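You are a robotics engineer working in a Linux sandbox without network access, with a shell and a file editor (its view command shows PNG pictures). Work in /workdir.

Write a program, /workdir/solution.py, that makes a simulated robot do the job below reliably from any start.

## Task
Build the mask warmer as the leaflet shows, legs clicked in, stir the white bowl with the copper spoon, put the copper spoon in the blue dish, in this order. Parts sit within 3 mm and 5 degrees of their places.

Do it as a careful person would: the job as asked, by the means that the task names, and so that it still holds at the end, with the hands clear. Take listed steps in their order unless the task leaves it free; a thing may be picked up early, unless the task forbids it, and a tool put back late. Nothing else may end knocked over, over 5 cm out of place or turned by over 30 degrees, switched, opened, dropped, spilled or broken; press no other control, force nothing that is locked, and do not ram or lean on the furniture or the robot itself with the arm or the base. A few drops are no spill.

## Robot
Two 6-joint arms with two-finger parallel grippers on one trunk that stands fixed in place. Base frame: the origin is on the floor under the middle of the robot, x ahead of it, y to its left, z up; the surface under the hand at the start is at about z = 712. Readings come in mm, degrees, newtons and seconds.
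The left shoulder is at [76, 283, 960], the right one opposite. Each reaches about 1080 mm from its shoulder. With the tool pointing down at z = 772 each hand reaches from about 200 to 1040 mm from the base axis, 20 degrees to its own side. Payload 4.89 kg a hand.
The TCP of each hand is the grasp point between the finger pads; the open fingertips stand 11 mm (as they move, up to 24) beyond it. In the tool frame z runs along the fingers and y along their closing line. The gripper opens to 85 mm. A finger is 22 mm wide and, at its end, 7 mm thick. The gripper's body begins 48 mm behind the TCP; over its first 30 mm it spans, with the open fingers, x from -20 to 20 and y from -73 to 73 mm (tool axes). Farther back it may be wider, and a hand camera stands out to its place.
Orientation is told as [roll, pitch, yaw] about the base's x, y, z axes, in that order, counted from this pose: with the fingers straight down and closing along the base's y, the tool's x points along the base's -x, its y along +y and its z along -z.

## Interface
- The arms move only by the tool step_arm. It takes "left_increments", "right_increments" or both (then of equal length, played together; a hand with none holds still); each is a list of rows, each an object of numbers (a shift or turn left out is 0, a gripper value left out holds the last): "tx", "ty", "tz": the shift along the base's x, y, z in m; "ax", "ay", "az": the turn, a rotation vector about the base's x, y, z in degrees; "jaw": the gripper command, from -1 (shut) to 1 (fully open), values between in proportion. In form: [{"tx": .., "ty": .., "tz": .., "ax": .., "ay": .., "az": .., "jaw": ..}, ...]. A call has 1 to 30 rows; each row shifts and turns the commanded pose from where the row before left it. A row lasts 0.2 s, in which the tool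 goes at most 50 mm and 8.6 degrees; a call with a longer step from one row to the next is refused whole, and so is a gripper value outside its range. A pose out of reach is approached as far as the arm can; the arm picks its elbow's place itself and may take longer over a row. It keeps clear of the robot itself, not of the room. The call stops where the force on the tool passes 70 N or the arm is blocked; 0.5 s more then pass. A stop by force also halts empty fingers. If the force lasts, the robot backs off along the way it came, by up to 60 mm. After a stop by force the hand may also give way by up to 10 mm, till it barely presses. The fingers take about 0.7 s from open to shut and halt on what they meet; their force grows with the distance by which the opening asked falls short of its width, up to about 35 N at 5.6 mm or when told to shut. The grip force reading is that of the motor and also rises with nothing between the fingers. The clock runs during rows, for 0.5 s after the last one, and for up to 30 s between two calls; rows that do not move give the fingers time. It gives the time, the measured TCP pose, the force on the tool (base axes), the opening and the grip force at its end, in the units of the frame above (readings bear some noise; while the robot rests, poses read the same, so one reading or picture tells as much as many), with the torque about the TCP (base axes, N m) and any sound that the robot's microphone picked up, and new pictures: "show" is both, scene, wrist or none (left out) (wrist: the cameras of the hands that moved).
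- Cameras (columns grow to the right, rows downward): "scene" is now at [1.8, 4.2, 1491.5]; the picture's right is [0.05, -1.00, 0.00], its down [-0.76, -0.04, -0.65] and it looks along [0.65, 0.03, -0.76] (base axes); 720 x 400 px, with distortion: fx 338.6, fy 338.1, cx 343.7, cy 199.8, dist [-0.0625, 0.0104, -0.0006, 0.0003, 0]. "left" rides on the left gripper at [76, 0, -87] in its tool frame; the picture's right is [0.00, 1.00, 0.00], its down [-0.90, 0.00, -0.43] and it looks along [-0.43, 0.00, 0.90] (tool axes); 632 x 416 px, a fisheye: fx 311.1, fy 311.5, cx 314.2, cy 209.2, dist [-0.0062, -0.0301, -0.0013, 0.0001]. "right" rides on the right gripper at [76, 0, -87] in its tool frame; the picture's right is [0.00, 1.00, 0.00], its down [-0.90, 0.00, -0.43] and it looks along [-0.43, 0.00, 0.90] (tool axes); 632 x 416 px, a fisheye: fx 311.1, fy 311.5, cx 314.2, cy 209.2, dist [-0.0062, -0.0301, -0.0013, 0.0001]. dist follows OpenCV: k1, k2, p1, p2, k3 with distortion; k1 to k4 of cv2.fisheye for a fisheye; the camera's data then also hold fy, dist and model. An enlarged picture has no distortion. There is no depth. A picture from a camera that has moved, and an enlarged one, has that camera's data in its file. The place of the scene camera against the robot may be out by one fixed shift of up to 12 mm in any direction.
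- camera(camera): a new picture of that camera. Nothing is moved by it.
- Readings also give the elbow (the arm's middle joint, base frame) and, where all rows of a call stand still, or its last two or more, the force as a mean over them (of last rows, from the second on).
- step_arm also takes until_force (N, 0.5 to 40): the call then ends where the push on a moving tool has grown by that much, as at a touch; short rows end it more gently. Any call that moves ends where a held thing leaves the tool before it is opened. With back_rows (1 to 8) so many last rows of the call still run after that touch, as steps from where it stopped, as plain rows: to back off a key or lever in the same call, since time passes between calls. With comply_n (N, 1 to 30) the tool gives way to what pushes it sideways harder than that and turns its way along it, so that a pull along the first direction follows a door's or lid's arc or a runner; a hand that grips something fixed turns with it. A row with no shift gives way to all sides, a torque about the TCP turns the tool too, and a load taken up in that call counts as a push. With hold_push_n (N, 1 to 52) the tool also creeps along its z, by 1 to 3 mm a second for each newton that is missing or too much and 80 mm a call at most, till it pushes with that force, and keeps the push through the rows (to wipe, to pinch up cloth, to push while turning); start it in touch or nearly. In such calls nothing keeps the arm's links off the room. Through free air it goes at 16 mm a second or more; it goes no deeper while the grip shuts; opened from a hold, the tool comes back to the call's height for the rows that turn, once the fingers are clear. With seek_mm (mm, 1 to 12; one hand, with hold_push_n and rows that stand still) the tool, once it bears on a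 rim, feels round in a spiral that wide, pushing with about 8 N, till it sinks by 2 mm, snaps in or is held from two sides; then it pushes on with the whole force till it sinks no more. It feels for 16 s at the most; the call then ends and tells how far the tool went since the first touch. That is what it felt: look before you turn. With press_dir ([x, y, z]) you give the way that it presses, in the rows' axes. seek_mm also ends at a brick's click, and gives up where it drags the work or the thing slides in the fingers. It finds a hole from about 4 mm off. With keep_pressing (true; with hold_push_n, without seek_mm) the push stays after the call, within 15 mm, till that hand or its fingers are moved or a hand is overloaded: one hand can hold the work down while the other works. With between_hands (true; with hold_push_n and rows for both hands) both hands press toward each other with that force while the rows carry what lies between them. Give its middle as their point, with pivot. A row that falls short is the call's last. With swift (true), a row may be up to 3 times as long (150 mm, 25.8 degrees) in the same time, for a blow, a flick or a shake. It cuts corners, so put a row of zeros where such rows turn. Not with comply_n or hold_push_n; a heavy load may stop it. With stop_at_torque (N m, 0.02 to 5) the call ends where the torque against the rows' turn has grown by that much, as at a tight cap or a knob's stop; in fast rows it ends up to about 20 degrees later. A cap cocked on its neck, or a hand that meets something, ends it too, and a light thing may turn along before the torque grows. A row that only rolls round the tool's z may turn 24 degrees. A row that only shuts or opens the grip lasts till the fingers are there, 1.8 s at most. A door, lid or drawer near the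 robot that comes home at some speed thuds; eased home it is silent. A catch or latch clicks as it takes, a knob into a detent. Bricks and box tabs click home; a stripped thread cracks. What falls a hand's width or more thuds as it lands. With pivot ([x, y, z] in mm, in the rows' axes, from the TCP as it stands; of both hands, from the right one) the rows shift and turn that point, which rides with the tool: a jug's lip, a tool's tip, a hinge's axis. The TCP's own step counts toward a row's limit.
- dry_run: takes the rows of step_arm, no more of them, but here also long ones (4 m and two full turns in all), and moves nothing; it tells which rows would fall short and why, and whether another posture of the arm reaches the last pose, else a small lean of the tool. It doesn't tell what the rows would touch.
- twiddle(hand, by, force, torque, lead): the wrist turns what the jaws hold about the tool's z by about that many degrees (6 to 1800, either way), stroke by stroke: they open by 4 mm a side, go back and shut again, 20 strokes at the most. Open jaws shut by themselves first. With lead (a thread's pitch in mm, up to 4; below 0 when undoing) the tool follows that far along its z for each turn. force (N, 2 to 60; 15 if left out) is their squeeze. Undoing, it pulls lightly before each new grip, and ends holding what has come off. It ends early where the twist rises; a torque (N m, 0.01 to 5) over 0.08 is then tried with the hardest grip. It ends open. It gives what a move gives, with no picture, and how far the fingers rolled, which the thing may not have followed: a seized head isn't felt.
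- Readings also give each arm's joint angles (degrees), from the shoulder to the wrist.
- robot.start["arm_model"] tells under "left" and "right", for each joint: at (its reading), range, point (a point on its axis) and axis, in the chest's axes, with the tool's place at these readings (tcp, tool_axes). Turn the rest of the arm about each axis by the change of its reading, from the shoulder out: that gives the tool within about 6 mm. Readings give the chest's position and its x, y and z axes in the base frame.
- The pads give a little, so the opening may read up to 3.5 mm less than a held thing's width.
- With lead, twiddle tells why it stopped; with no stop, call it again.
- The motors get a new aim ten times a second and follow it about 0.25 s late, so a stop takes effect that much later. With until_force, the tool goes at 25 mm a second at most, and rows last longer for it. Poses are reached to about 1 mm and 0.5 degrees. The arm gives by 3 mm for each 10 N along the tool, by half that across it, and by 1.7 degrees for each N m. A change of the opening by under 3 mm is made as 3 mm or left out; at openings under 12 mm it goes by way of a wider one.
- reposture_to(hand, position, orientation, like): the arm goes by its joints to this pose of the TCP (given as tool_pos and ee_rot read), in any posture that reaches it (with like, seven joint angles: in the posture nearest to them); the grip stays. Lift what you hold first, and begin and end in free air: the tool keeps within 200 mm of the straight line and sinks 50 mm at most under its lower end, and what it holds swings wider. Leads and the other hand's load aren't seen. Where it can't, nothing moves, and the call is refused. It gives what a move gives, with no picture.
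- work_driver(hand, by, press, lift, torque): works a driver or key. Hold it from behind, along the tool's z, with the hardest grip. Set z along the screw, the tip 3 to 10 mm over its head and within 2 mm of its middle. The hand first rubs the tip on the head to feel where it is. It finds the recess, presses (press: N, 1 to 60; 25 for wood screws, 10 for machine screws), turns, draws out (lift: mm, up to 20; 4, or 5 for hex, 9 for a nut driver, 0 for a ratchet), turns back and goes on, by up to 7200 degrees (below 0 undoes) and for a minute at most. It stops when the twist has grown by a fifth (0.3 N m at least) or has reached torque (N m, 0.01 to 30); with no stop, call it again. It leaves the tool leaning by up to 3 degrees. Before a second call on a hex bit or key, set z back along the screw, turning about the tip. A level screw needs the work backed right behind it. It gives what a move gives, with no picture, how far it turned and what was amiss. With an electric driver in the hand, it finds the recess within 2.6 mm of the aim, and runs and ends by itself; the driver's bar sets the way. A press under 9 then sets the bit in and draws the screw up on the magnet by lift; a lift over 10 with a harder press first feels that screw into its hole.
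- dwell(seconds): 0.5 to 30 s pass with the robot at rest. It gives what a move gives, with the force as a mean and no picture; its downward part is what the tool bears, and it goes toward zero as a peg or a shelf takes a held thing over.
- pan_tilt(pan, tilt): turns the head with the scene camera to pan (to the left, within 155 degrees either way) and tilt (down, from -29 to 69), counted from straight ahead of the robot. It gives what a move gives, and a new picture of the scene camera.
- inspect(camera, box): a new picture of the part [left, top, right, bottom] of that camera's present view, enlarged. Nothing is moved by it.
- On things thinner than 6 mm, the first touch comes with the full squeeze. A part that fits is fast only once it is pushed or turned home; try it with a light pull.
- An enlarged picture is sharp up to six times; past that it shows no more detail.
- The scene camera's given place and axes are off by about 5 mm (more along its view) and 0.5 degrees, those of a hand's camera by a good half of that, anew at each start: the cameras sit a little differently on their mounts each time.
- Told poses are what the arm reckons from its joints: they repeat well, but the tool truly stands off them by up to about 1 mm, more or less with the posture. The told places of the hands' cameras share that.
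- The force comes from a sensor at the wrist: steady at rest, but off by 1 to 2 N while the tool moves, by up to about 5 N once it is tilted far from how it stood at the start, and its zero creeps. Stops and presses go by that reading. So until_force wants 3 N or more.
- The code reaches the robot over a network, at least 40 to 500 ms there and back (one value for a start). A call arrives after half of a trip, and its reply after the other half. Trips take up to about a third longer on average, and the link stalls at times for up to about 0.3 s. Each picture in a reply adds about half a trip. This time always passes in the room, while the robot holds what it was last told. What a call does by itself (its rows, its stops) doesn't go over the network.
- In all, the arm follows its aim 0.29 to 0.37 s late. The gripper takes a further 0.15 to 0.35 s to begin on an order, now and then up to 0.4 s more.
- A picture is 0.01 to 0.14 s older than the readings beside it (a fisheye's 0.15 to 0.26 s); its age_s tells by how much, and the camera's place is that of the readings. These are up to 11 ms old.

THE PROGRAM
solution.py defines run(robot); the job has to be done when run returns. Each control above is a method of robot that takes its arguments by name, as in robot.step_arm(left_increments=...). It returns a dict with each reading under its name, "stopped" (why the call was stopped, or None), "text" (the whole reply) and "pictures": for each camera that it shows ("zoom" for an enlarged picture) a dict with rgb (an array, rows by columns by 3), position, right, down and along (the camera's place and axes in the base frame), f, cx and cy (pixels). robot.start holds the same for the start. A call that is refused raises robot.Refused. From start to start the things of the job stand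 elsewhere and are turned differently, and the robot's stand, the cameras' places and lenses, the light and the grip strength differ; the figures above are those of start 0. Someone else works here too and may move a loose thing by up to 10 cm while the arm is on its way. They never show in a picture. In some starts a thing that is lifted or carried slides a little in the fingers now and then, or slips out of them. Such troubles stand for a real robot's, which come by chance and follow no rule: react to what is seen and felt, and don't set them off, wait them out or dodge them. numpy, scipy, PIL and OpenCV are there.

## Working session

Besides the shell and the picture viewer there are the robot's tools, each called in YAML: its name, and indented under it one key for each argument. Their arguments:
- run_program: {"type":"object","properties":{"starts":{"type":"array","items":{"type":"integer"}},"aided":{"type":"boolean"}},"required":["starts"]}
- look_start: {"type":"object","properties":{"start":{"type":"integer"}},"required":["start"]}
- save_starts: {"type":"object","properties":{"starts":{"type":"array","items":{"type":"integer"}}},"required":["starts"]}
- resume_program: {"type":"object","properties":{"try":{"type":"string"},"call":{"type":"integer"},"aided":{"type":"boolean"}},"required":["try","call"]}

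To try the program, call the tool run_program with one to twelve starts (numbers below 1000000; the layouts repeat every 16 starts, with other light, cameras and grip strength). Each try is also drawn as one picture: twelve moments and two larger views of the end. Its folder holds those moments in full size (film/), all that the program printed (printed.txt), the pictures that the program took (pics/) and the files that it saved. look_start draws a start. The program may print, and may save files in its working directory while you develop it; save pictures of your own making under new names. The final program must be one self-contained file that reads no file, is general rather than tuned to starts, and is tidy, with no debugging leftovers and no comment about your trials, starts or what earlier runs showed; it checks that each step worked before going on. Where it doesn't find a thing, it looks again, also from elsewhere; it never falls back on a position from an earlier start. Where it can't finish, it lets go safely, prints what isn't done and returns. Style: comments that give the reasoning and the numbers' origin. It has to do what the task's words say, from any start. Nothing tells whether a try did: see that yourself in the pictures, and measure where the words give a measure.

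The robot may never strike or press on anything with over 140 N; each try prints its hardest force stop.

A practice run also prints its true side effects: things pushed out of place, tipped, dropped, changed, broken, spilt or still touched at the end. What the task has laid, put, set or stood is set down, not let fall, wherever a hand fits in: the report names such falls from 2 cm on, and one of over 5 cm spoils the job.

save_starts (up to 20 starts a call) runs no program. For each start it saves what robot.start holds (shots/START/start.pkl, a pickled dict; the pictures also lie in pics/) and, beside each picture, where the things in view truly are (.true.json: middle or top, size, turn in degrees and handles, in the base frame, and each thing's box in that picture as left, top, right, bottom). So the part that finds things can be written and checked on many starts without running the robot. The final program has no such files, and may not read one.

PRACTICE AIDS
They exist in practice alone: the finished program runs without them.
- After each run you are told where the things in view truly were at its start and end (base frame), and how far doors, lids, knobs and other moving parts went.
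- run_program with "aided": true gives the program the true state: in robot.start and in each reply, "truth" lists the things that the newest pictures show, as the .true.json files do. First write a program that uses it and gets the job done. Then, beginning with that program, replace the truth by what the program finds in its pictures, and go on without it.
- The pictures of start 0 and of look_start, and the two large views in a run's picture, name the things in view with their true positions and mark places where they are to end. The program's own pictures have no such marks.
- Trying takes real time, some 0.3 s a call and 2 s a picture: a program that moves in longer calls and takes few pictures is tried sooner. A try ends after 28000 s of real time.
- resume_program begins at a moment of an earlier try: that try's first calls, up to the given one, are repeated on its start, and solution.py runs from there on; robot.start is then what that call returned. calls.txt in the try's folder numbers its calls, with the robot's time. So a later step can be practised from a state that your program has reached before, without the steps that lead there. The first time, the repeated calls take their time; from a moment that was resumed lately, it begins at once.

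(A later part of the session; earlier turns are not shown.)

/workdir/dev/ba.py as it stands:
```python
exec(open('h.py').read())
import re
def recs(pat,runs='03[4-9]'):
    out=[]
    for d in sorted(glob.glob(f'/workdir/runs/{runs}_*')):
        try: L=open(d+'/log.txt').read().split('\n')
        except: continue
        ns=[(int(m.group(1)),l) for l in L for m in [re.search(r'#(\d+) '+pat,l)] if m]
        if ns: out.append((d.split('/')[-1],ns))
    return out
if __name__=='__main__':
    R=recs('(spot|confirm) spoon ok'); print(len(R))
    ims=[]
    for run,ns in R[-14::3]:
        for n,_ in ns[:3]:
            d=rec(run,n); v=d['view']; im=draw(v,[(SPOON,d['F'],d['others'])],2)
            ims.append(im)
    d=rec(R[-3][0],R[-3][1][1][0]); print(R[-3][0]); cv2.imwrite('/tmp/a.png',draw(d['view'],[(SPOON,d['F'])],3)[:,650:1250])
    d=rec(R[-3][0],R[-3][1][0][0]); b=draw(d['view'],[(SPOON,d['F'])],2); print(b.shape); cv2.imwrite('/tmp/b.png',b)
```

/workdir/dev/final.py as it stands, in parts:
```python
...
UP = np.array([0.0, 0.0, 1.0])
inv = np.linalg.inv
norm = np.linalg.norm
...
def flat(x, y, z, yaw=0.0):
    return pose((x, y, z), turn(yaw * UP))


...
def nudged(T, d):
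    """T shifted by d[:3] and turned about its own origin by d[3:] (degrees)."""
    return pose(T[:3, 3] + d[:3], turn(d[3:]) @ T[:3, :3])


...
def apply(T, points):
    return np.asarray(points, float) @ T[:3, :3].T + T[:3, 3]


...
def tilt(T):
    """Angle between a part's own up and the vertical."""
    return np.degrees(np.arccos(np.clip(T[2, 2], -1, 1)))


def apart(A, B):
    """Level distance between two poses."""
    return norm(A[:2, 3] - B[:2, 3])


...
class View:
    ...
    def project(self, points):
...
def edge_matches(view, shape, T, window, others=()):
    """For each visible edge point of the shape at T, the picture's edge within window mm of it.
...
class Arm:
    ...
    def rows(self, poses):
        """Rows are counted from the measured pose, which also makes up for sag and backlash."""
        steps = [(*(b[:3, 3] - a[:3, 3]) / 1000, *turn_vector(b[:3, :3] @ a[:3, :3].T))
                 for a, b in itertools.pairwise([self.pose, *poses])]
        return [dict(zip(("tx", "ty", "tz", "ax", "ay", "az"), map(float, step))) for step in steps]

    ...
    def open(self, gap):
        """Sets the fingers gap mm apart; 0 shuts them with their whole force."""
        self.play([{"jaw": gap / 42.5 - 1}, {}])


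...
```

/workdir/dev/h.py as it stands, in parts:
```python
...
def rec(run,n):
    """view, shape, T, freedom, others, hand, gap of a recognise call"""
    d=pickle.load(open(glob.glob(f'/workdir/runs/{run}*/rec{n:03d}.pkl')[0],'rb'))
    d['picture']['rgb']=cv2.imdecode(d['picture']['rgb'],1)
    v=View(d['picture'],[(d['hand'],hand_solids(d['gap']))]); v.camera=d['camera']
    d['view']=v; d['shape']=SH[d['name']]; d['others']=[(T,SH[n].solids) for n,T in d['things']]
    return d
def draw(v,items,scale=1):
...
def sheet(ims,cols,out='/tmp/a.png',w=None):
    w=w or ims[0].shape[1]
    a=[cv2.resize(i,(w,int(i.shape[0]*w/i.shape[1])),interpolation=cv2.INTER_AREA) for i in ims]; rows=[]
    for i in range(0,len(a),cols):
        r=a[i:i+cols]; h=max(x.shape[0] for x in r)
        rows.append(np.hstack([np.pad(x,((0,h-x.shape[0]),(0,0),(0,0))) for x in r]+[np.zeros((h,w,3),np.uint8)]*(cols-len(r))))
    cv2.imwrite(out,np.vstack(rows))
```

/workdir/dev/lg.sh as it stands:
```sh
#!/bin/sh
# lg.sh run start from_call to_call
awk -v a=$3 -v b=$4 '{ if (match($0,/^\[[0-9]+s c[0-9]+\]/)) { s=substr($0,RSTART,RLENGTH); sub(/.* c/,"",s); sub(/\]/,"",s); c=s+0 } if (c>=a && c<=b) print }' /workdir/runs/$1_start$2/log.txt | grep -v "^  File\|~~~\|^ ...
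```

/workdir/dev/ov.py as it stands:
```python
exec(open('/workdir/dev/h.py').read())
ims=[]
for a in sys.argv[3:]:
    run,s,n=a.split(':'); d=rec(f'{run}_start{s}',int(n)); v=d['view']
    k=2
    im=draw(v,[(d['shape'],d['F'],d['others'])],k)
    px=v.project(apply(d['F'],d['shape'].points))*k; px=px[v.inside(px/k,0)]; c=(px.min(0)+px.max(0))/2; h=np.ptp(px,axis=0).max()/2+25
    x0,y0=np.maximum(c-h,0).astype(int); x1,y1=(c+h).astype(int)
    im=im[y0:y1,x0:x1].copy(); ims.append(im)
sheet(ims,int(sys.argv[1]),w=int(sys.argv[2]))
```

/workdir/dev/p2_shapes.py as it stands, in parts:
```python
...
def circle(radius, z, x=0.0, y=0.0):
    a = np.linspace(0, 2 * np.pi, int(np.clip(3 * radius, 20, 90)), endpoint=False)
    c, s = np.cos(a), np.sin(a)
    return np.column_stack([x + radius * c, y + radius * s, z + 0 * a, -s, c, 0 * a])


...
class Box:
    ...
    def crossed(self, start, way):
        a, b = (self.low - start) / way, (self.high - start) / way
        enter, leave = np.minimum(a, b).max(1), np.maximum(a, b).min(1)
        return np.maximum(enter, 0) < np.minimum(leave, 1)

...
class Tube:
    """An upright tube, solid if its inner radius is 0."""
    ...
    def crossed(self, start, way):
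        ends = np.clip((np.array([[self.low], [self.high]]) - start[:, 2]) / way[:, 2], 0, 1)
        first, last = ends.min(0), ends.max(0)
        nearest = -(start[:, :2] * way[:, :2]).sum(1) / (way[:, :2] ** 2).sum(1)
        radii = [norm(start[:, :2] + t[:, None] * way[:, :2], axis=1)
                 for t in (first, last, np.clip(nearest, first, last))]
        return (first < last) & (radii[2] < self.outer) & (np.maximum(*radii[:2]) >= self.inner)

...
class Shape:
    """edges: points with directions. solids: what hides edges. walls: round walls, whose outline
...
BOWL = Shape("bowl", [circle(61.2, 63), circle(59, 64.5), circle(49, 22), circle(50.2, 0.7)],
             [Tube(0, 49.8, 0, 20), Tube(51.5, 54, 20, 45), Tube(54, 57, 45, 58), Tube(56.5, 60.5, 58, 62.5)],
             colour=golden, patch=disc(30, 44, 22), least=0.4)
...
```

```bash
cd /workdir/dev; ./lg.sh 046 45 232 335 190 | grep -v "genexpr\|listcomp"
```

```text
[500s c233] #68 confirm spoon ok (684.6,78.5,711.9 y176.2 t0.0) d=[ 0.1 -0.9 0. ] r=[ 0. 0. -0.1] ag=0.77/108 col=0.92
[505s c235] creep (False, ([ 0.6, 0.4, -0.1]), [0.7, 0.8, 1.8], '')
[507s c236] creep (True, ([0.6, 0.3, 3.7]), [0.5, 0.5, 1.9], '')
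[507s c237] #69 confirm spoon ok (684.5,78.5,711.9 y176.5 t0.0) d=[-0.1 -0. 0. ] r=[0. 0. 0.3] ag=0.81/104 col=1.00
[508s c238] [735.0, 75.5, 736.2] w 12.0 g 37.1 F [0.0, 0.7, 2.7] []
[511s c240] #70 check_load spoon ok (684.4,78.8,742.5 y176.0 t0.8) d=[-0.1 0.1 0.8] r=[-0. 0.8 -0.5] ag=0.83/86 col=1.00
 in hand spoon [-0.1 0.1 0.8] [0.1 0.8 0.5] w 12.0 slide 0.4
[517s c242] #71 confirm bowl ok (769.7,-74.8,802.9 y-30.3 t0.0) d=[0.2 0.3 0. ] r=[0. 0. 0.2] ag=0.86/222 col=0.84
 specks before 0.272 [1.6 0.1]
[517s c243] TROUBLE the spoon has slipped out or turned over
Trouble (stir the bowl): the spoon has slipped out or turned over
[519s c244] [730.9, -134.1, 1008.4] w 2.0 g 30.2 F [0.6, 0.5, 0.6] []
[522s c247] #72 confirm bowl ok (769.3,-75.1,802.9 y-30.8 t0.0) d=[-0.4 -0.3 0. ] r=[ 0. 0. -0.3] ag=0.95/234 col=0.86
 specks before 0.274 [1.1 0.2]
[522s c248] TROUBLE the spoon has slipped out or turned over
Trouble (stir the bowl): the spoon has slipped out or turned over
[524s c249] [732.1, -133.6, 1007.5] w 2.0 g 30.8 F [0.6, 0.3, 0.6] []
[525s c250] lay_down (684.5,78.5,711.9 y176.5 t0.0)
[536s c252] creep (True, ([-0.4, -0.6, 15.2]), [0.8, 0.4, 3.0], '(684.1,78.2,712.2 y176.1 t0.1)')
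[548s c257] #73 spot dish ok (497.9,-287.5,711.9 y128.7 t0.0) d=[-1.4 -1.2 0. ] r=[ 0. 0. -1.6] ag=0.91/184 col=0.16
[552s c260] #74 spot dish ok (497.0,-286.1,711.9 y128.7 t0.0) d=[-0.9 -2.8 0. ] r=[ 0. 0. -3.1] ag=0.87/183 col=0.10
 ranked spoon 1 [(0.55, '(688.2,96.6,711.9 y157.3 t0.0)'), (0.52, '(687.5,96.1,713.9 y157.5 t5.7)'), (0.48, '(683.8,97.1,749.4 y156.3 t173.5)')]
[572s c265] #75 seek spoon ok (687.6,95.8,711.9 y156.4 t0.0) d=[-0.6 -0.8 0. ] r=[ 0. 0. -0.9] ag=0.77/259 col=0.43
[572s c265] #76 seek spoon ok (687.0,95.2,713.2 y156.6 t5.6) d=[-0.5 -0.8 -0.7] r=[ 0.4 0.7 -0.9] ag=0.90/260 col=0.47
[572s c265] #77 seek spoon NO (683.9,97.1,749.4 y156.4 t173.5) d=[0.2 0. 0. ] r=[-0. 0. 0.1] ag=0.45/260 col=0.41
[572s c265] #78 seek spoon NO (688.1,96.5,729.4 y156.6 t173.5) d=[-0. -0.5 0. ] r=[-0. 0. -0.3] ag=0.48/259 col=0.55
[572s c265] #79 seek spoon ok (687.9,96.9,730.0 y157.0 t176.4) d=[0.1 0.9 0.8] r=[-4.7 9.8 -0. ] ag=0.63/260 col=0.63
[572s c265] #80 seek spoon NO (684.1,97.2,731.9 y157.0 t0.0) d=[-0.2 0.5 0. ] r=[ 0. 0. -0.1] ag=0.37/250 col=0.47
 ranked spoon 2 [(0.74, '(687.0,95.2,713.2 y156.6 t5.6)'), (0.7, '(687.6,95.8,711.9 y156.4 t0.0)'), (0.5, '(687.9,96.9,730.0 y157.0 t176.4)')]
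[572s c265] seek ('spoon', '(687.0,95.2,713.2 y156.6 t5.6)')
[572s c265] pick ('spoon', '(687.0,95.2,713.2 y156.6 t5.6)', ([-14., 733., 169.]), [[0.31, 0.09, -0.95], [-55.66, -1.57, 27.81]], 'camx', np.float64(-1.0))
[596s c270] #81 confirm spoon ok (687.6,95.2,713.2 y156.5 t5.6) d=[ 0.6 -0. 0. ] r=[ 0. -0. -0.1] ag=0.84/116 col=0.90
[600s c272] creep (False, ([-0.2, 0.1, -0.5]), [1.7, 0.1, 0.2], '')
[602s c273] creep (True, ([-0.2, 0. , 4.6]), [1.4, -0.4, 1.5], '')
[602s c274] #82 confirm spoon ok (688.6,95.3,713.2 y155.9 t5.6) d=[1. 0.1 0. ] r=[-0. 0. -0.6] ag=0.73/97 col=0.64
[605s c275] [740.4, 76.8, 740.7] w 12.0 g 36.4 F [1.8, -0.7, 0.3] []
[607s c277] #83 check_load spoon ok (688.4,94.7,743.8 y156.1 t5.8) d=[-0.2 -0.1 0.3] r=[-0.1 0.2 0.2] ag=0.70/87 col=0.72
 in hand spoon [-0.2 -0.1 0.3] [-0.2 -0.1 -0.2] w 12.0 slide 0.2
[620s c280] #84 confirm bowl ok (769.5,-74.9,802.9 y-33.3 t0.0) d=[0.2 0.2 0. ] r=[ 0. 0. -2.8] ag=0.84/258 col=0.84
 specks before 0.271 [1.3 0.2]
[620s c282] #85 check_load spoon ok (771.6,-157.1,968.2 y-27.4 t14.7) d=[-0.9 -1. -0. ] r=[ 0.1 1.2 -0.3] ag=0.69/83 col=0.07
 in hand spoon [-0.9 -1. -0. ] [0.4 1.1 0.3] w 12.0 slide 1.2
[633s c285] creep (False, ([-0.1, -0.4, -0.5]), [-1.2, -0.9, -2.4], '(764.7,-92.2,898.4 y75.1 t82.1)')
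[643s c287] [780.5, -63.4, 956.9] w 0.0 g 29.7 F [-1.8, -1.2, -3.3] ['stopped in row 14 (left hand): the held thing left the tool; the commanded pose is now the measured one']
[643s c287] TROUBLE stopped in row 14 (left hand): the held thing left the tool; the commanded pose is now the measured one
Trouble (stir the bowl): stopped in row 14 (left hand): the held thing left the tool; the commanded pose is now the measured one
[644s c288] [780.5, -63.3, 957.0] w 0.0 g 30.1 F [-1.5, -1.3, -2.9] []
[656s c293] #86 spot dish ok (498.7,-287.6,711.9 y128.6 t0.0) d=[5.9 1.3 0. ] r=[0. 0. 1.4] ag=0.90/184 col=0.33
[661s c296] #87 spot dish ok (497.8,-287.1,711.9 y128.7 t0.0) d=[-0.9 -2.3 0. ] r=[ 0. 0. -1.6] ag=0.90/184 col=0.13
 ranked spoon 1 [(0.34, '(808.0,-131.0,824.4 y80.8 t173.5)'), (0.31, '(806.3,-134.3,826.5 y82.5 t175.6)'), (0.3, '(804.2,-135.0,806.9 y86.1 t0.0)')]
[680s c301] #88 seek spoon NO (808.0,-127.9,824.4 y80.5 t173.5) d=[0. 3.1 0. ] r=[ 0. -0. -0.3] ag=0.27/95 col=-0.02
[680s c301] #89 seek spoon NO (803.3,-134.0,829.6 y82.3 t171.5) d=[-3. 0.3 3.1] r=[-1.6 -4.5 0.2] ag=0.34/93 col=-0.02
 ranked spoon 2 []
 ranked spoon 1 [(0.6, '(842.7,-176.0,731.9 y90.5 t0.0)'), (0.58, '(854.6,-184.0,711.9 y90.0 t0.0)'), (0.56, '(844.2,-179.2,732.0 y86.2 t9.0)')]
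[699s c305] #90 seek spoon NO (841.9,-176.7,731.9 y91.4 t0.0) d=[-0.8 -0.6 0. ] r=[0. 0. 0.9] ag=0.34/146 col=0.00
[699s c305] #91 seek spoon NO (854.1,-184.0,711.9 y90.6 t0.0) d=[-0.5 -0. 0. ] r=[0. 0. 0.6] ag=0.31/152 col=0.00
[699s c305] #92 seek spoon NO (843.5,-177.7,733.8 y86.9 t9.7) d=[-0.8 1.5 1.8] r=[ 1.1 -1.7 0.9] ag=0.35/150 col=0.00
[699s c305] #93 seek spoon NO (857.3,-185.8,711.7 y86.7 t11.2) d=[ 0.7 -2.2 0.8] r=[-0.3 -4.4 -0.7] ag=0.32/156 col=0.00
[699s c305] #94 seek spoon NO (842.9,-158.1,731.9 y91.4 t0.0) d=[-1.7 -5.3 0. ] r=[0. 0. 1.] ag=0.30/116 col=0.00
[699s c305] #95 seek spoon NO (855.2,-162.2,711.9 y91.1 t0.0) d=[-0.7 -4.4 0. ] r=[0. 0. 0.2] ag=0.29/123 col=0.00
 ranked spoon 2 []
 ranked spoon 1 [(0.66, '(854.1,-99.4,729.4 y77.5 t173.5)'), (0.64, '(836.7,-97.4,731.9 y90.4 t0.0)'), (0.58, '(850.9,-98.3,732.9 y80.8 t174.1)')]
[722s c310] #96 seek spoon ok (854.9,-99.1,729.4 y76.7 t173.5) d=[0.8 0.3 0. ] r=[ 0. 0. -0.7] ag=0.87/60 col=0.00
[722s c310] #97 seek spoon ok (836.1,-97.8,731.9 y91.0 t0.0) d=[-0.6 -0.4 0. ] r=[0. 0. 0.6] ag=0.90/51 col=0.00
[722s c310] #98 seek spoon ok (850.8,-98.6,733.6 y80.1 t173.7) d=[-0.1 -0.3 0.7] r=[-0.7 0. -0.6] ag=0.83/60 col=0.00
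[722s c310] #99 seek spoon ok (836.0,-97.7,732.0 y90.8 t0.9) d=[-1.3 -0.3 0.6] r=[-0.3 1.8 0.6] ag=0.90/50 col=0.00
[722s c310] #100 seek spoon ok (838.0,-96.7,728.1 y90.2 t2.8) d=[ 2.6 -28.5 -0.6] r=[ -3.1 -10.2 -4.7] ag=0.86/51 col=0.00
[722s c310] #101 seek spoon ok (836.7,-97.1,731.9 y90.5 t0.0) d=[ 2. -32.2 0. ] r=[ 0. 0. -2.9] ag=0.88/50 col=0.00
 ranked spoon 2 [(0.61, '(854.9,-99.1,729.4 y76.7 t173.5)'), (0.61, '(836.1,-97.8,731.9 y91.0 t0.0)'), (0.59, '(836.7,-97.1,731.9 y90.5 t0.0)')]
[722s c310] seek ('spoon', '(854.9,-99.1,729.4 y76.7 t173.5)')
[722s c310] make_room spoon
[722s c310] TROUBLE there is no room to take the spoon
Trouble (stir the bowl): there is no room to take the spoon
[736s c314] #102 spot dish ok (494.7,-288.3,711.9 y128.4 t0.0) d=[1.1 0.2 0. ] r=[0. 0. 1.1] ag=0.82/184 col=0.35
[739s c317] #103 spot dish ok (497.6,-287.2,711.9 y128.6 t0.0) d=[-1.3 -1.7 0. ] r=[ 0. 0. -0.1] ag=0.87/184 col=0.17
 ranked spoon 1 [(0.44, '(795.7,-130.9,806.9 y87.7 t0.0)'), (0.44, '(798.8,-134.8,806.4 y85.4 t10.5)'), (0.29, '(837.9,-157.3,729.4 y83.6 t173.5)')]
[759s c322] #104 seek spoon NO (795.8,-129.0,806.9 y87.8 t0.0) d=[0.1 1.8 0. ] r=[0. 0. 0.1] ag=0.35/92 col=-0.03
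[759s c322] #105 seek spoon NO (799.9,-134.6,808.3 y83.8 t16.2) d=[1.1 0.3 1.9] r=[-0.8 -5.6 -1.5] ag=0.41/96 col=0.00
 ranked spoon 2 []
 ranked spoon 1 [(0.57, '(826.5,-162.3,731.9 y86.6 t0.0)'), (0.56, '(833.6,-162.0,749.4 y74.7 t173.5)'), (0.54, '(792.4,-224.4,806.9 y-94.3 t0.0)')]
[778s c326] #106 seek spoon NO (825.8,-166.9,731.9 y86.6 t0.0) d=[-0.6 -4.6 0. ] r=[ 0. 0. -0.] ag=0.46/91 col=0.00
[778s c326] #107 seek spoon NO (834.1,-163.3,749.4 y73.9 t173.5) d=[ 0.6 -1.3 0. ] r=[ 0. -0. -0.8] ag=0.48/90 col=0.00
[778s c326] #108 seek spoon NO (834.6,-173.9,711.9 y86.4 t0.0) d=[-0.6 -6.5 0. ] r=[ 0. 0. -0.4] ag=0.45/92 col=0.00
[778s c326] #109 seek spoon NO (841.9,-168.7,729.4 y74.9 t173.5) d=[-0.5 -3. 0. ] r=[ 0. -0. 0.1] ag=0.45/88 col=0.00
[778s c326] #110 seek spoon NO (825.5,-175.4,731.9 y85.8 t0.0) d=[0.6 8.2 0. ] r=[0. 0. 1.1] ag=0.44/105 col=0.00
[778s c326] #111 seek spoon NO (838.1,-167.5,734.5 y73.9 t167.8) d=[-1.2 -1.5 0.4] r=[-4.2 -2.4 -0.6] ag=0.49/90 col=0.00
 ranked spoon 2 []
 ranked spoon 1 [(0.67, '(849.9,-106.4,729.4 y77.0 t173.5)'), (0.66, '(841.0,-102.3,749.4 y77.0 t173.5)'), (0.64, '(833.7,-99.8,731.9 y89.3 t0.0)')]
[801s c331] #112 seek spoon ok (850.1,-105.9,729.4 y76.9 t173.5) d=[0.2 0.5 0. ] r=[ 0. -0. -0.1] ag=0.96/53 col=0.00
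[801s c331] #113 seek spoon ok (841.4,-102.2,749.4 y76.7 t173.5) d=[0.4 0.1 0. ] r=[-0. 0. -0.4] ag=0.93/54 col=0.00
[801s c331] #114 seek spoon ok (833.9,-99.2,731.9 y89.2 t0.0) d=[0.2 0.6 0. ] r=[ 0. 0. -0.2] ag=0.96/48 col=0.00
[801s c331] #115 seek spoon ok (839.3,-102.0,752.6 y78.2 t175.7) d=[-0.4 -0.8 1.3] r=[-2.9 1. -1.6] ag=0.96/52 col=0.00
[801s c331] #116 seek spoon ok (844.9,-106.7,735.6 y77.2 t168.5) d=[-1.9 0.1 2.7] r=[-1.7 -1.7 0.2] ag=0.93/56 col=0.00
[801s c331] #117 seek spoon ok (834.9,-99.4,731.5 y88.6 t3.1) d=[ 0.8 0.5 -0.2] r=[ 0.5 -1.8 -0.2] ag=0.96/48 col=0.00
 ranked spoon 2 [(0.65, '(850.1,-105.9,729.4 y76.9 t173.5)'), (0.63, '(841.4,-102.2,749.4 y76.7 t173.5)'), (0.63, '(833.9,-99.2,731.9 y89.2 t0.0)')]
[801s c331] seek ('spoon', '(850.1,-105.9,729.4 y76.9 t173.5)')
[801s c331] make_room spoon
[801s c331] TROUBLE there is no room to take the spoon
Trouble (stir the bowl): there is no room to take the spoon
[810s c335] #118 spot dish ok (498.0,-287.0,711.9 y128.7 t0.0) d=[-1.1 -1.2 0. ] r=[ 0. 0. -1.6] ag=0.85/184 col=0.11
[810s c335] #119 spot dish NO (468.5,-256.7,711.9 y126.9 t0.0) d=[ 1.6 -0.3 0. ] r=[ 0. 0. -0.3] ag=0.33/184 col=0.17
 ranked dish 1 [(0.78, '(497.5,-287.0,711.9 y128.7 t0.0)'), (0.36, '(468.5,-252.4,711.9 y129.8 t0.0)'), (0.28, '(525.5,-319.3,711.9 y130.2 t0.0)')]
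```

```bash
cd /workdir/dev; ./lg.sh 046 55 196 316 170 | grep -v "seek spoon NO\|creep (False\|in hand\|^Trouble"
```

```text
[486s c196] [624.1, -5.4, 772.4] w 13.5 g 25.7 F [-0.3, 1.6, 15.4] ['heard: snap']
[500s c202] #62 spot plate ok (873.3,86.3,712.1 y32.4 t0.0) d=[0.5 0.6 0. ] r=[ 0. 0. -0.4] ag=0.96/507 col=1.00
[500s c202] pick ('plate', '(873.3,86.3,712.1 y32.4 t0.0)', ([-17., 758., -18.]), [[0.0, 0.0, -1.0], [-51.46, -21.32, 29.08]], 'camx', np.float64(-0.4))
[509s c205] #63 confirm plate ok (874.1,86.0,712.1 y32.0 t0.0) d=[ 0.7 -0.2 0. ] r=[ 0. 0. -0.3] ag=0.89/371 col=1.00
[516s c208] creep (True, ([-0.1, 0.3, 4. ]), [-0.1, 0.1, 1.8], '')
[516s c209] #64 confirm plate ok (874.2,86.3,712.1 y31.8 t0.0) d=[0.1 0.3 0. ] r=[ 0. 0. -0.2] ag=0.90/312 col=1.00
[519s c210] [841.7, 40.9, 741.5] w 5.6 g 24.8 F [-0.7, -0.2, 2.5] []
[522s c212] #65 check_load plate ok (874.1,85.4,740.7 y31.6 t1.0) d=[-0. -0.9 -1.2] r=[-0.8 1. -0.2] ag=0.88/296 col=1.00
[522s c212] bring [-28. 675. 6.]
[526s c213] [841.6, 40.7, 828.2] w 0.0 g 18.7 F [0.1, -0.7, 1.1] ['stopped in row 4 (left hand): the held thing left the tool; the commanded pose is now the measured one'
[526s c213] TROUBLE stopped in row 4 (left hand): the held thing left the tool; the commanded pose is now the measured one
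[528s c214] [841.6, 40.7, 828.3] w 0.0 g 18.4 F [0.1, -0.4, 1.5] []
[537s c218] #66 spot base ok (696.0,-4.4,712.1 y45.3 t0.0) d=[0.1 0.2 0. ] r=[ 0. 0. -0.5] ag=0.97/227 col=1.00
 ranked plate 1 [(0.9, '(868.9,82.9,712.1 y30.7 t0.0)'), (0.85, '(868.5,82.9,712.7 y30.6 t0.7)'), (0.24, '(832.6,66.5,712.1 y42.1 t0.0)')]
[550s c223] #67 seek plate ok (868.5,81.9,712.1 y30.5 t0.0) d=[-0.4 -1. 0. ] r=[ 0. 0. -0.2] ag=0.80/1013 col=1.00
[550s c223] #68 seek plate ok (868.3,82.5,713.4 y30.5 t0.6) d=[-0.2 -0.5 0.7] r=[ 0.6 -0.3 -0.1] ag=0.86/1013 col=1.00
 ranked plate 2 [(0.78, '(868.5,81.9,712.1 y30.5 t0.0)'), (0.76, '(868.3,82.5,713.4 y30.5 t0.6)')]
[550s c223] seek ('plate', '(868.5,81.9,712.1 y30.5 t0.0)')
[550s c223] pick ('plate', '(868.5,81.9,712.1 y30.5 t0.0)', ([-17., 754., -20.]), [[0.0, 0.0, -1.0], [-51.46, -21.32, 29.08]], 'camx', np.float64(-0.4))
[560s c226] #69 confirm plate ok (869.6,82.6,712.1 y30.9 t0.0) d=[1.1 0.7 0. ] r=[0. 0. 0.3] ag=0.89/371 col=1.00
[567s c229] creep (True, ([-0.4, -0.1, 3.8]), [-0.2, -0.4, 1.4], '')
[567s c230] #70 confirm plate ok (869.7,82.6,712.1 y30.2 t0.0) d=[ 0.1 -0. 0. ] r=[ 0. 0. -0.7] ag=0.91/310 col=1.00
[570s c231] [836.1, 37.9, 741.3] w 5.6 g 25.0 F [-0.4, -0.1, 3.3] []
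[573s c233] #71 check_load plate ok (870.1,81.2,740.6 y29.9 t1.2) d=[ 0.3 -0.9 -1.3] r=[-1.1 0.2 -0.2] ag=0.85/293 col=1.00
[573s c233] bring [-28. 679. 7.]
[579s c235] #72 confirm base ok (695.5,-4.7,712.1 y45.2 t0.0) d=[-0.4 -0.3 0. ] r=[ 0. 0. -0.1] ag=1.00/60 col=0.75
[579s c236] #73 check_load plate ok (694.6,-4.6,826.8 y46.0 t1.5) d=[-1. -0.5 0.9] r=[0.2 1.2 0.4] ag=0.90/297 col=1.00
[585s c237] line_up [-0.4 -0.3 16.9]
[588s c238] creep (True, ([ 0.7, -0.1, 3.8]), [-0.7, -0.4, -0.9], '(695.7,-5.0,799.0 y45.4 t0.0)')
[597s c243] #74 check_seated plate ok (695.3,-4.6,798.5 y44.7 t1.0) d=[-0.2 0. 0.4] r=[-1. 0.2 -0.5] ag=0.83/488 col=1.00
[605s c246] #75 spot bowl ok (593.7,-152.1,712.1 y-0.0 t0.0) d=[ 0.3 -0.1 0. ] r=[ 0. 0. -0.] ag=0.91/192 col=0.17
[605s c246] pick ('bowl', '(593.7,-152.1,712.1 y0.0 t0.0)', ([-45., 685., 0.]), [[0.16, 0.16, -0.97], [-41.66, -41.66, 64.56]], 'camx', np.float64(-0.7))
[612s c249] #76 confirm bowl ok (594.9,-152.1,712.1 y-7.8 t0.0) d=[1.2 0. 0. ] r=[ 0. 0. -7.8] ag=0.79/187 col=0.61
[619s c252] #77 confirm bowl ok (594.7,-152.2,712.1 y-2.3 t0.0) d=[-0.2 -0.1 0. ] r=[ 0. 0. -2.3] ag=0.74/183 col=0.62
[622s c253] [553.1, -194.0, 778.0] w 7.9 g 26.1 F [1.5, -0.1, 4.1] []
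[626s c255] #78 check_load bowl ok (585.3,-163.3,719.5 y-2.1 t17.2) d=[ -9.3 -11.3 -20. ] r=[-12. 11.2 -0.8] ag=0.76/148 col=0.36
[626s c255] TROUBLE the bowl has slid down in the fingers
[632s c256] creep (True, ([ 0. , -0.6, 27. ]), [-0.9, -0.7, 1.2], '(585.7,-163.5,716.8 y-2.1 t16.8)')
[646s c262] #79 spot plate ok (695.1,-5.0,798.1 y45.0 t0.0) d=[-0.3 -0.3 0. ] r=[0. 0. 0.8] ag=0.89/488 col=1.00
 ranked bowl 1 [(0.83, '(586.6,-159.9,712.1 y1.3 t0.0)'), (0.78, '(586.6,-159.9,712.4 y-0.0 t0.2)'), (0.26, '(570.3,-134.8,807.1 y0.0 t0.0)')]
[659s c267] #80 seek bowl ok (586.5,-160.0,712.1 y1.2 t0.0) d=[-0.1 -0. 0. ] r=[ 0. 0. -0.1] ag=0.73/404 col=0.94
[659s c267] #81 seek bowl ok (585.6,-159.8,714.5 y1.1 t0.4) d=[-0.9 0.1 2.1] r=[-0.1 0.3 1.1] ag=0.70/441 col=0.94
 ranked bowl 2 [(0.68, '(586.5,-160.0,712.1 y1.2 t0.0)'), (0.58, '(585.6,-159.8,714.5 y1.1 t0.4)')]
[659s c267] seek ('bowl', '(586.5,-160.0,712.1 y1.2 t0.0)')
[659s c267] pick ('bowl', '(586.5,-160.0,712.1 y1.2 t0.0)', ([-46., 690., 2.]), [[0.16, 0.16, -0.97], [-41.66, -41.66, 64.56]], 'camx', np.float64(-0.7))
[672s c270] #82 confirm bowl ok (587.4,-159.7,712.1 y-9.4 t0.0) d=[0.9 0.3 0. ] r=[ 0. 0. -10.5] ag=0.84/177 col=0.63
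[679s c273] #83 confirm bowl ok (587.3,-160.1,712.1 y-2.3 t0.0) d=[-0.1 -0.5 0. ] r=[ 0. 0. -3.5] ag=0.72/156 col=0.63
[682s c274] [546.3, -202.3, 778.1] w 7.6 g 26.0 F [0.1, 0.2, 2.9] []
[686s c276] #84 check_load bowl ok (583.2,-164.6,737.1 y0.7 t7.1) d=[-3.8 -4.5 -4.1] r=[-5.1 4.2 -0.2] ag=0.77/136 col=0.63
[686s c276] bring [-35. 691. 5.]
[694s c278] #85 confirm plate ok (694.7,-5.0,798.1 y45.4 t0.0) d=[-0.4 -0.1 0. ] r=[0. 0. 0.3] ag=0.73/182 col=1.00
[694s c279] #86 check_load bowl ok (695.6,-5.5,832.4 y14.9 t0.7) d=[ 0.2 -0.9 0.6] r=[-0.7 -0.3 -0.2] ag=0.70/171 col=0.71
[698s c280] line_up [-0.1 -0.3 18.6]
[701s c281] creep (True, ([-0.2, 0.2, 5.5]), [-1.0, -0.3, 0.2], '(694.5,-5.2,805.6 y15.3 t0.2)')
[712s c286] #87 check_seated bowl ok (694.4,-6.2,803.7 y15.4 t0.1) d=[-0.3 -1.2 0.6] r=[-0.1 -0.1 0. ] ag=0.93/221 col=0.69
[720s c289] #88 spot dish ok (367.5,-169.5,712.1 y145.5 t0.0) d=[-1.1 -1.9 0. ] r=[ 0. 0. -1.3] ag=0.93/183 col=0.68
[727s c292] #89 spot spoon ok (630.0,128.6,712.1 y57.5 t0.0) d=[0.8 0.9 0. ] r=[0. 0. 2.1] ag=0.80/130 col=0.86
[727s c292] make_room spoon
[727s c292] pick ('spoon', '(630.0,128.6,712.1 y57.5 t0.0)', ([ -4., 532., 56.]), [[-0.64, -0.08, -0.76], [-38.23, 1.47, 26.9]], 'camx', np.float64(-0.8))
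[744s c296] #90 confirm spoon ok (632.4,129.6,712.1 y57.1 t0.0) d=[2.4 1. 0. ] r=[ 0. 0. -0.5] ag=0.84/62 col=1.00
[751s c299] creep (True, ([0.3, 0.2, 4. ]), [-0.1, 0.0, 0.5], '')
[751s c300] #91 confirm spoon ok (630.8,130.8,712.1 y60.4 t0.0) d=[-1.6 1.2 0. ] r=[0. 0. 3.4] ag=0.76/58 col=1.00
[754s c301] [610.6, 98.4, 739.0] w 10.9 g 26.2 F [-0.3, -0.4, 0.0] []
[757s c303] #92 check_load spoon ok (631.7,129.5,738.6 y59.6 t1.8) d=[-0.7 -0.2 -3.2] r=[-0.9 1.5 -0.9] ag=0.69/45 col=1.00
[757s c303] lay_down (478.0,19.0,712.1 y-150.0 t0.0)
[778s c306] creep (True, ([ 1.2, -0.3, 13. ]), [-1.6, -0.6, 3.0], '(479.2,18.7,710.1 y-150.0 t0.0)')
 ranked spoon 1 [(0.52, '(480.4,19.5,712.1 y-151.7 t0.0)'), (0.49, '(479.3,19.9,731.1 y-151.1 t171.3)'), (0.48, '(476.8,25.6,732.1 y-151.2 t0.0)')]
[808s c314] #93 seek spoon ok (480.2,19.4,712.1 y-151.5 t0.0) d=[-0.2 -0.2 0. ] r=[0. 0. 0.1] ag=0.65/257 col=0.84
[808s c314] #94 seek spoon ok (478.6,22.0,731.7 y-150.9 t165.0) d=[-0.7 2.1 0.6] r=[-7. -1.2 -0. ] ag=0.77/257 col=0.86
[808s c314] #95 seek spoon ok (476.8,25.7,732.1 y-150.9 t0.0) d=[-0. 0.2 0. ] r=[0. 0. 0.3] ag=0.63/240 col=0.78
[808s c314] #96 seek spoon ok (479.5,16.7,729.6 y-149.8 t173.5) d=[-0.7 -1.6 0. ] r=[-0. -0. 0.8] ag=0.61/243 col=0.73
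[808s c314] #97 seek spoon ok (480.0,17.6,708.5 y-152.5 t6.2) d=[ 0.2 -1.6 -6. ] r=[-1.1 4.1 -0.6] ag=0.78/256 col=0.86
 ranked spoon 2 [(0.63, '(480.0,17.6,708.5 y-152.5 t6.2)'), (0.62, '(478.6,22.0,731.7 y-150.9 t165.0)'), (0.59, '(480.2,19.4,712.1 y-151.5 t0.0)')]
[808s c314] seek ('spoon', '(480.0,17.6,708.5 y-152.5 t6.2)')
[808s c314] make_room spoon
[808s c314] TROUBLE there is no room to take the spoon
```

```bash
cd /workdir/dev; python ov.py 3 620 046:37:56 046:37:57 046:37:58 046:37:60 046:37:61 046:37:62
```

```text
(no output)
```

View /tmp/a.png

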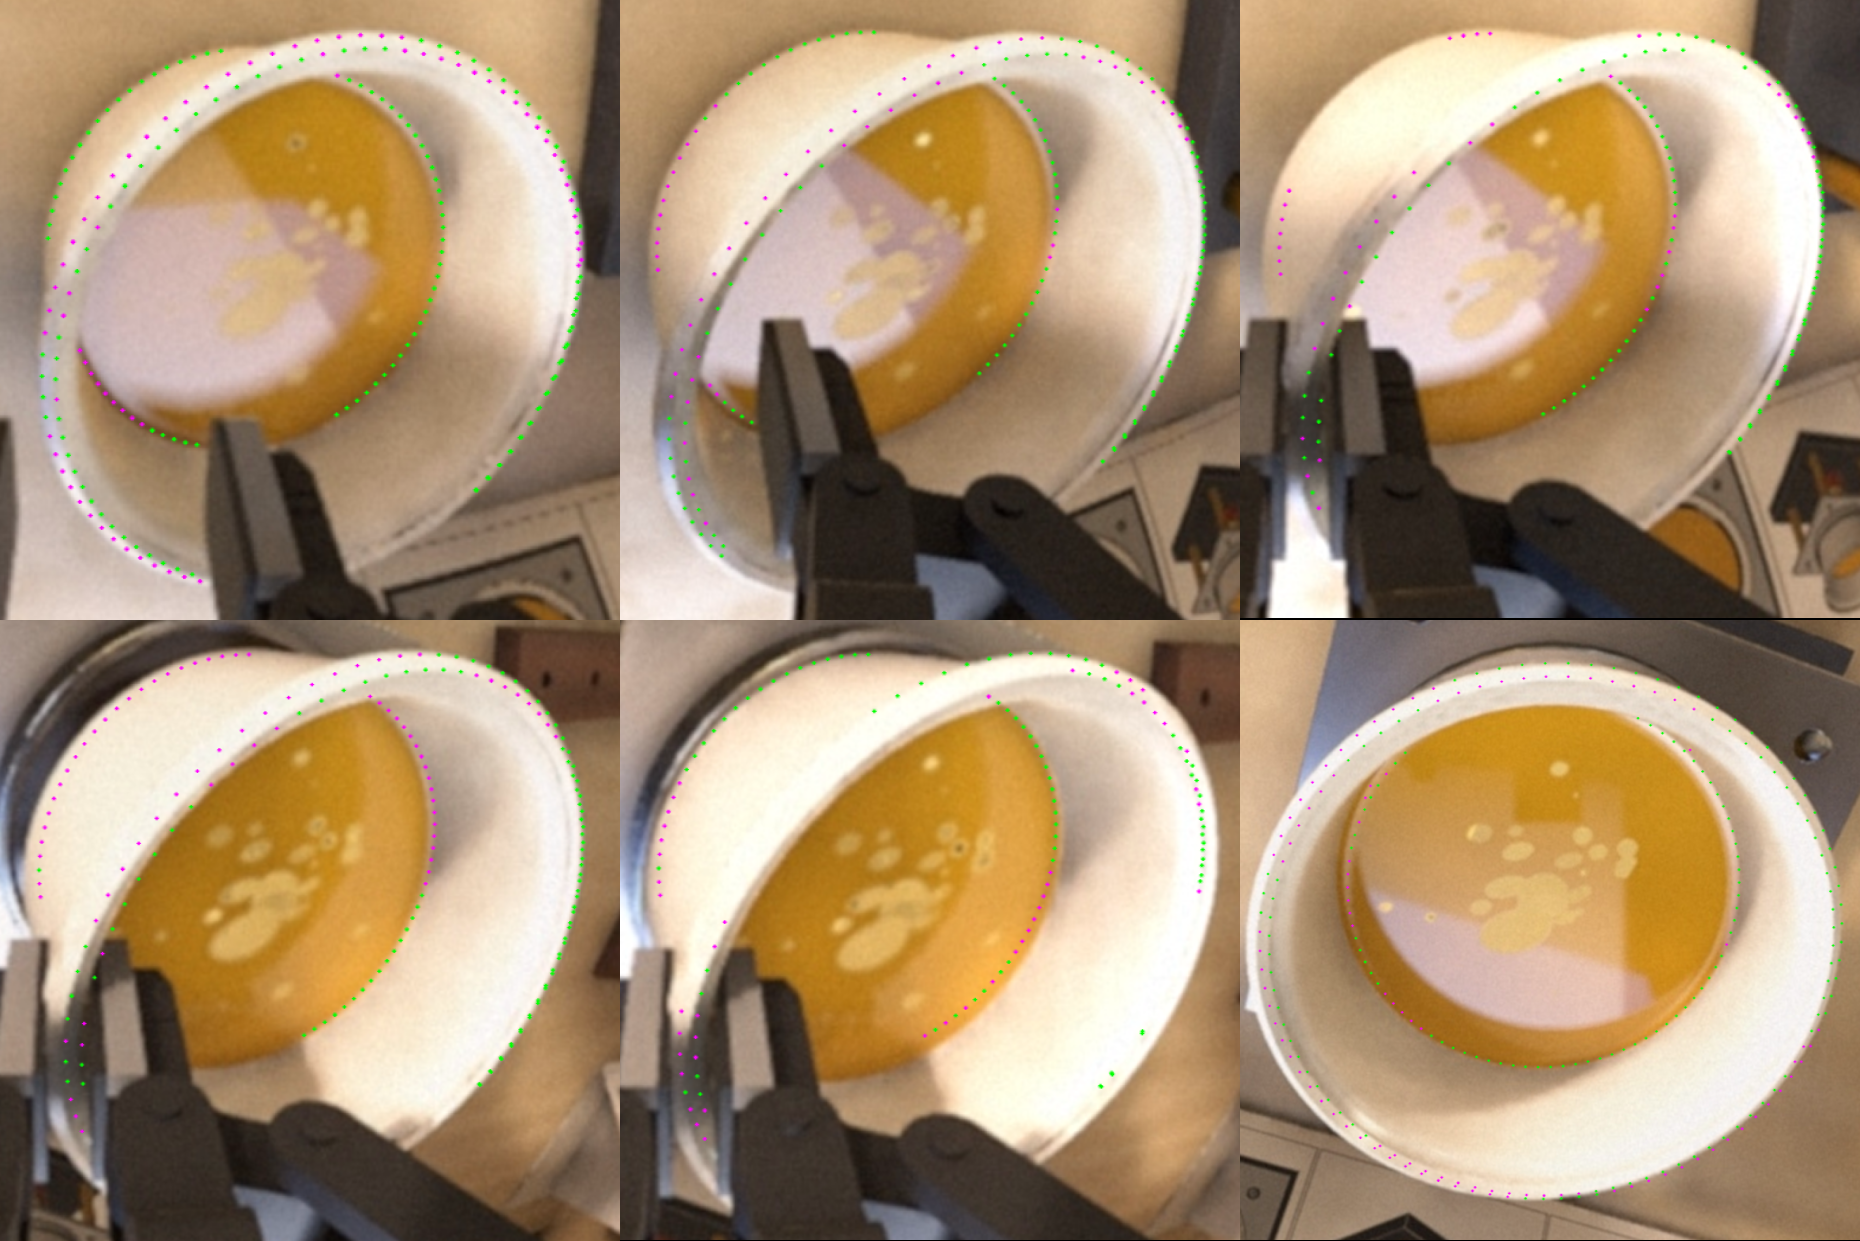

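```bash
cd /workdir/dev; python ov.py 3 520 046:55:78 046:55:84 046:55:86; cat ba2.py | head -50
```

```text
exec(open('ba.py').read().split("if __name__")[0])
from scipy.sparse import lil_matrix
R=recs('(spot|confirm) spoon ok')
G=[]
for run,ns in R:
    ds=[rec(run,n) for n,_ in ns[:3]]
    if len(ds)==3 and all(tilt(d['F'])<0.1 for d in ds) and apart(ds[0]['F'],ds[2]['F'])<4: G.append([ds,ds[2]['F']])
print(len(G))
S=np.array([(-87.5,0,2),(-86,3.6,2),(-83,5.7,2.2),(-78,6.7,2.7),(-64,6.5,5),(-44,5.5,8),(-24,4.1,11.8),(-4,3.3,15),(16,2.8,14.5),(26,2.8,11),(34.5,2.8,8),(37,7,8),(44,13,8),(53,16.1,8),(62,16.5,8),(73,14,8),(82,8.5,8),(86,4,8),(87.5,0,8)],float)
K=len(S); S0=S.copy()
seg=[(i,(k+.5)/n,s) for s in (1,-1) for i in range(K-1) for n in [max(1,round(norm(S[i+1]-S[i])/3))] for k in range(n)]
I=np.array([a for a,_,_ in seg]); U=np.array([a for _,a,_ in seg])[:,None]; SG=np.array([(1,a,1) for _,_,a in seg])
def rows(S):
    d=(S[I+1]-S[I])*SG; return np.hstack([(S[I]*(1-U)+S[I+1]*U)*SG,d/norm(d,axis=1,keepdims=True)])
for it,win in enumerate((1.5,1.2,1,1,1)):
    r=rows(S); sh=Shape('s',[r],period=360); M=[]
    for g,(ds,T) in enumerate(G):
        for d in ds:
            p,e,n,f=edge_matches(d['view'],sh,T,win,d['others']); idx=KDTree(r[:,:3]).query(p[f])[1]
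            M.append((g,d['view'],idx,e[f],n[f]))
    def res(x):
        Sx=S+x[:3*K].reshape(K,3); rr=rows(Sx)[:,:3]; out=[]
        Ts=[nudged(T,np.array([a,b,0,0,0,c])) for (ds,T),(a,b,c) in zip(G,x[3*K:].reshape(-1,3))]
        for g,v,idx,e,n in M: out.append(((v.project(apply(Ts[g],rr[idx]))-e)*n).sum(1))
        pr=(Sx-S0)*np.array([3,0.5,0.5]); pr[[0,-1],1]*=100; pr[[0,-1,10],0]*=0.2
        return np.concatenate(out+[pr.ravel()*2,[20*(Sx[0,0]+Sx[-1,0])]])
    x=least_squares(res,np.zeros(3*K+3*len(G)),loss='cauchy',f_scale=0.7,max_nfev=6).x
    S=S+x[:3*K].reshape(K,3)
    for gg,(a,b,c) in zip(G,x[3*K:].reshape(-1,3)): gg[1]=nudged(gg[1],np.array([a,b,0,0,0,c]))
    sh=Shape('s',[rows(S)],period=360)
    print(it,np.median(abs(res(x*0)[:-3*K-1])).round(2),np.mean([agreement([d['view']],sh,T,d['others'])[0] for ds,T in G for d in ds]).round(3),np.mean([agreement([d['view']],SPOON,d['F'],d['others'])[0] for ds,T in G for d in ds]).round(3))
print([tuple(np.round(s,1).tolist()) for s in S])
```

View /tmp/a.png

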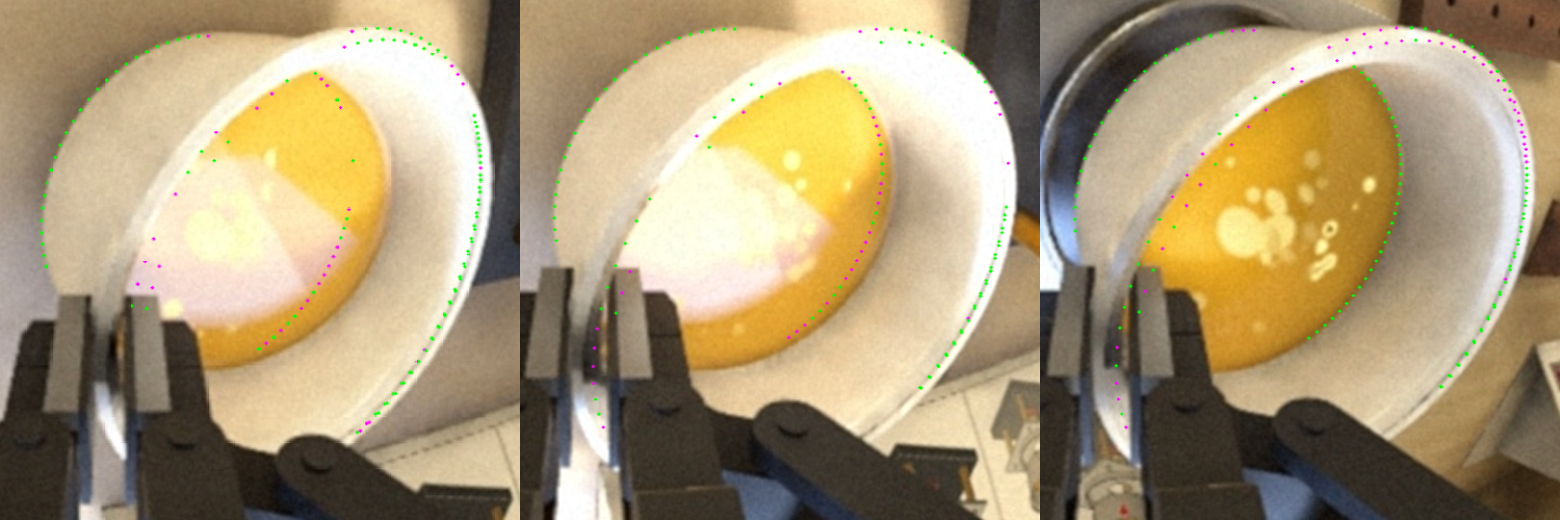

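```bash
cd /workdir/dev; cat > ba3.py <<'E'
exec(open('ba.py').read().split("if __name__")[0])
R=recs('(spot|confirm|check_seated) bowl ok','0[34]*')
G=[]
for run,ns in R:
    if int(run[:3])<35: continue
    ds=[rec(run,n) for n,_ in ns]
    a=[d for d in ds[:3] if d['F'][2,3]<730]
    if len(a)==3 and apart(a[0]['F'],a[2]['F'])<4: G.append([a,a[2]['F'],run])
    b=[d for d in ds if d['F'][2,3]>790][:2]
    if len(b)==2 and tilt(b[0]['F'])<1: G.append([b,flat(*b[1]['F'][:3,3]),run])
print(len(G))
def contour(R,z,r,eye,side):
    ring=circle(1,0); ring=np.vstack([circle(50,0)]); out=ring[:,:3]/50; c=R*out+z*UP; d=eye-c
    a,b=(d*out).sum(1),d[:,2]; phi=np.arctan2(b,a)+side*np.arccos(r/np.hypot(a,b))
    return np.hstack([c+r*(np.cos(phi)[:,None]*out+np.sin(phi)[:,None]*UP),ring[:,3:]])
def allrows(p,eye):
    oil=circle(50,0); oil[:,:2]*=p[6]/50; oil[:,2]=p[7]
    return np.vstack([contour(*p[:3],eye,-1),contour(*p[:3],eye,1),contour(*p[3:6],eye,-1),oil])
SOL=[Tube(0,49.3,1,20),Tube(51,53,20,40),Tube(53,55.5,40,58),Tube(56.5,60,59.5,63)]
def keep(rows,eye):
    P_=rows[:,:3]; way=P_-eye; way/=norm(way,axis=1,keepdims=True); n=90
    k=np.ones(len(rows),bool)
    end=np.r_[np.zeros(n),np.full(n,22.)]; w=way[:2*n]*((end-P_[:2*n,2])/way[:2*n,2])[:,None]
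    for s in SOL[:3]: k[:2*n]&=~s.crossed(P_[:2*n],w)
    k[n:2*n]&=norm((P_[:2*n]+w)[n:,:2],axis=1)<48
    return k
p=np.array([58.3,61.3,3,47.5,3,3,49,22.])
for it,win in enumerate((2.5,2,1.5,1.2,1,1)):
    M=[];tot=0
    for g,(ds,T,_) in enumerate(G):
        for d in ds:
            eye=apply(inv(T),d['view'].camera[:3,3]); r=allrows(p,eye); k=keep(r,eye)
            sh=Shape('s',[r[k]],SOL); q,e,n,f=edge_matches(d['view'],sh,T,win,d['others']); tot+=len(q)
            M.append((g,d['view'],KDTree(r[:,:3]).query(q[f])[1],e[f],n[f],eye))
    def res(x):
        Ts=[nudged(T,np.array([a,b,c,0,0,0])) for (ds,T,_),(a,b,c) in zip(G,x[8:].reshape(-1,3))]
        out=[((v.project(apply(Ts[g],allrows(p+x[:8],eye)[idx,:3]))-e)*n).sum(1) for g,v,idx,e,n,eye in M]
        return np.concatenate(out+[[8*(Ts[g][2,3]-G[g][0][-1]['T'][2,3]) for g in range(len(G))]])
    from scipy.sparse import lil_matrix
    S=lil_matrix((sum(len(m[2]) for m in M)+len(G),8+3*len(G))); S[:,:8]=1; o=0
    for m in M: S[o:o+len(m[2]),8+3*m[0]:11+3*m[0]]=1; o+=len(m[2])
    for g in range(len(G)): S[o+g,10+3*g]=1
    x=least_squares(res,np.zeros(8+3*len(G)),loss='cauchy',f_scale=0.7,max_nfev=8,jac_sparsity=S).x
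    rr=res(x)[:-len(G)]; idx=np.concatenate([m[2] for m in M])//90
    p=p+x[:8]
    for gg,(a,b,c) in zip(G,x[8:].reshape(-1,3)): gg[1]=nudged(gg[1],np.array([a,b,c,0,0,0]))
    print(it,p,[(int((idx==k).sum()),round(float(np.median(abs(rr[idx==k]))),2)) for k in range(4)],round((abs(rr)<1.2).sum()/tot,3))
ims=[]
for ds,T,run in G[-8:-2]:
    d=ds[1]; eye=apply(inv(T),d['view'].camera[:3,3]); r=allrows(p,eye); sh=Shape('s',[r[keep(r,eye)]],SOL); v=d['view']
    im=draw(v,[(sh,T,d['others'])],2); px=v.project(apply(T,BOWL.points))*2; c=(px.min(0)+px.max(0))/2; h=np.ptp(px,axis=0).max()/2+25
    x0,y0=np.maximum(c-h,0).astype(int); x1,y1=(c+h).astype(int); ims.append(im[y0:y1,x0:x1])
sheet(ims,3,w=480)
E
time python ba3.py
```

```text
55
0 [57.93 61.55  3.54 47.26  3.02  3.07 48.87 22.76] [(10042, 0.79), (195, 4.95), (2627, 0.77), (7772, 0.64)] 0.673
1 [58.35 61.73  3.12 47.25  3.02  3.09 48.88 22.79] [(10012, 0.71), (547, 0.71), (2486, 0.69), (7747, 0.57)] 0.714
2 [58.3  61.79  3.16 47.33  3.03  3.11 48.85 22.93] [(9833, 0.6), (165, 2.24), (2408, 0.57), (7639, 0.48)] 0.774
3 [58.44 61.84  3.02 47.33  3.04  3.09 48.84 22.92] [(9733, 0.58), (116, 1.13), (2405, 0.54), (7616, 0.47)] 0.792
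4 [58.7  61.94  2.76 47.34  3.05  3.1  48.9  22.89] [(9589, 0.53), (115, 0.65), (2320, 0.51), (7563, 0.45)] 0.809
5 [59.38 62.13  2.1  47.33  3.07  3.14 48.91 22.85] [(9602, 0.52), (15, 1.69), (2335, 0.52), (7538, 0.44)] 0.823
real	0m26.930s
user	0m30.991s
sys	0m0.491s
```

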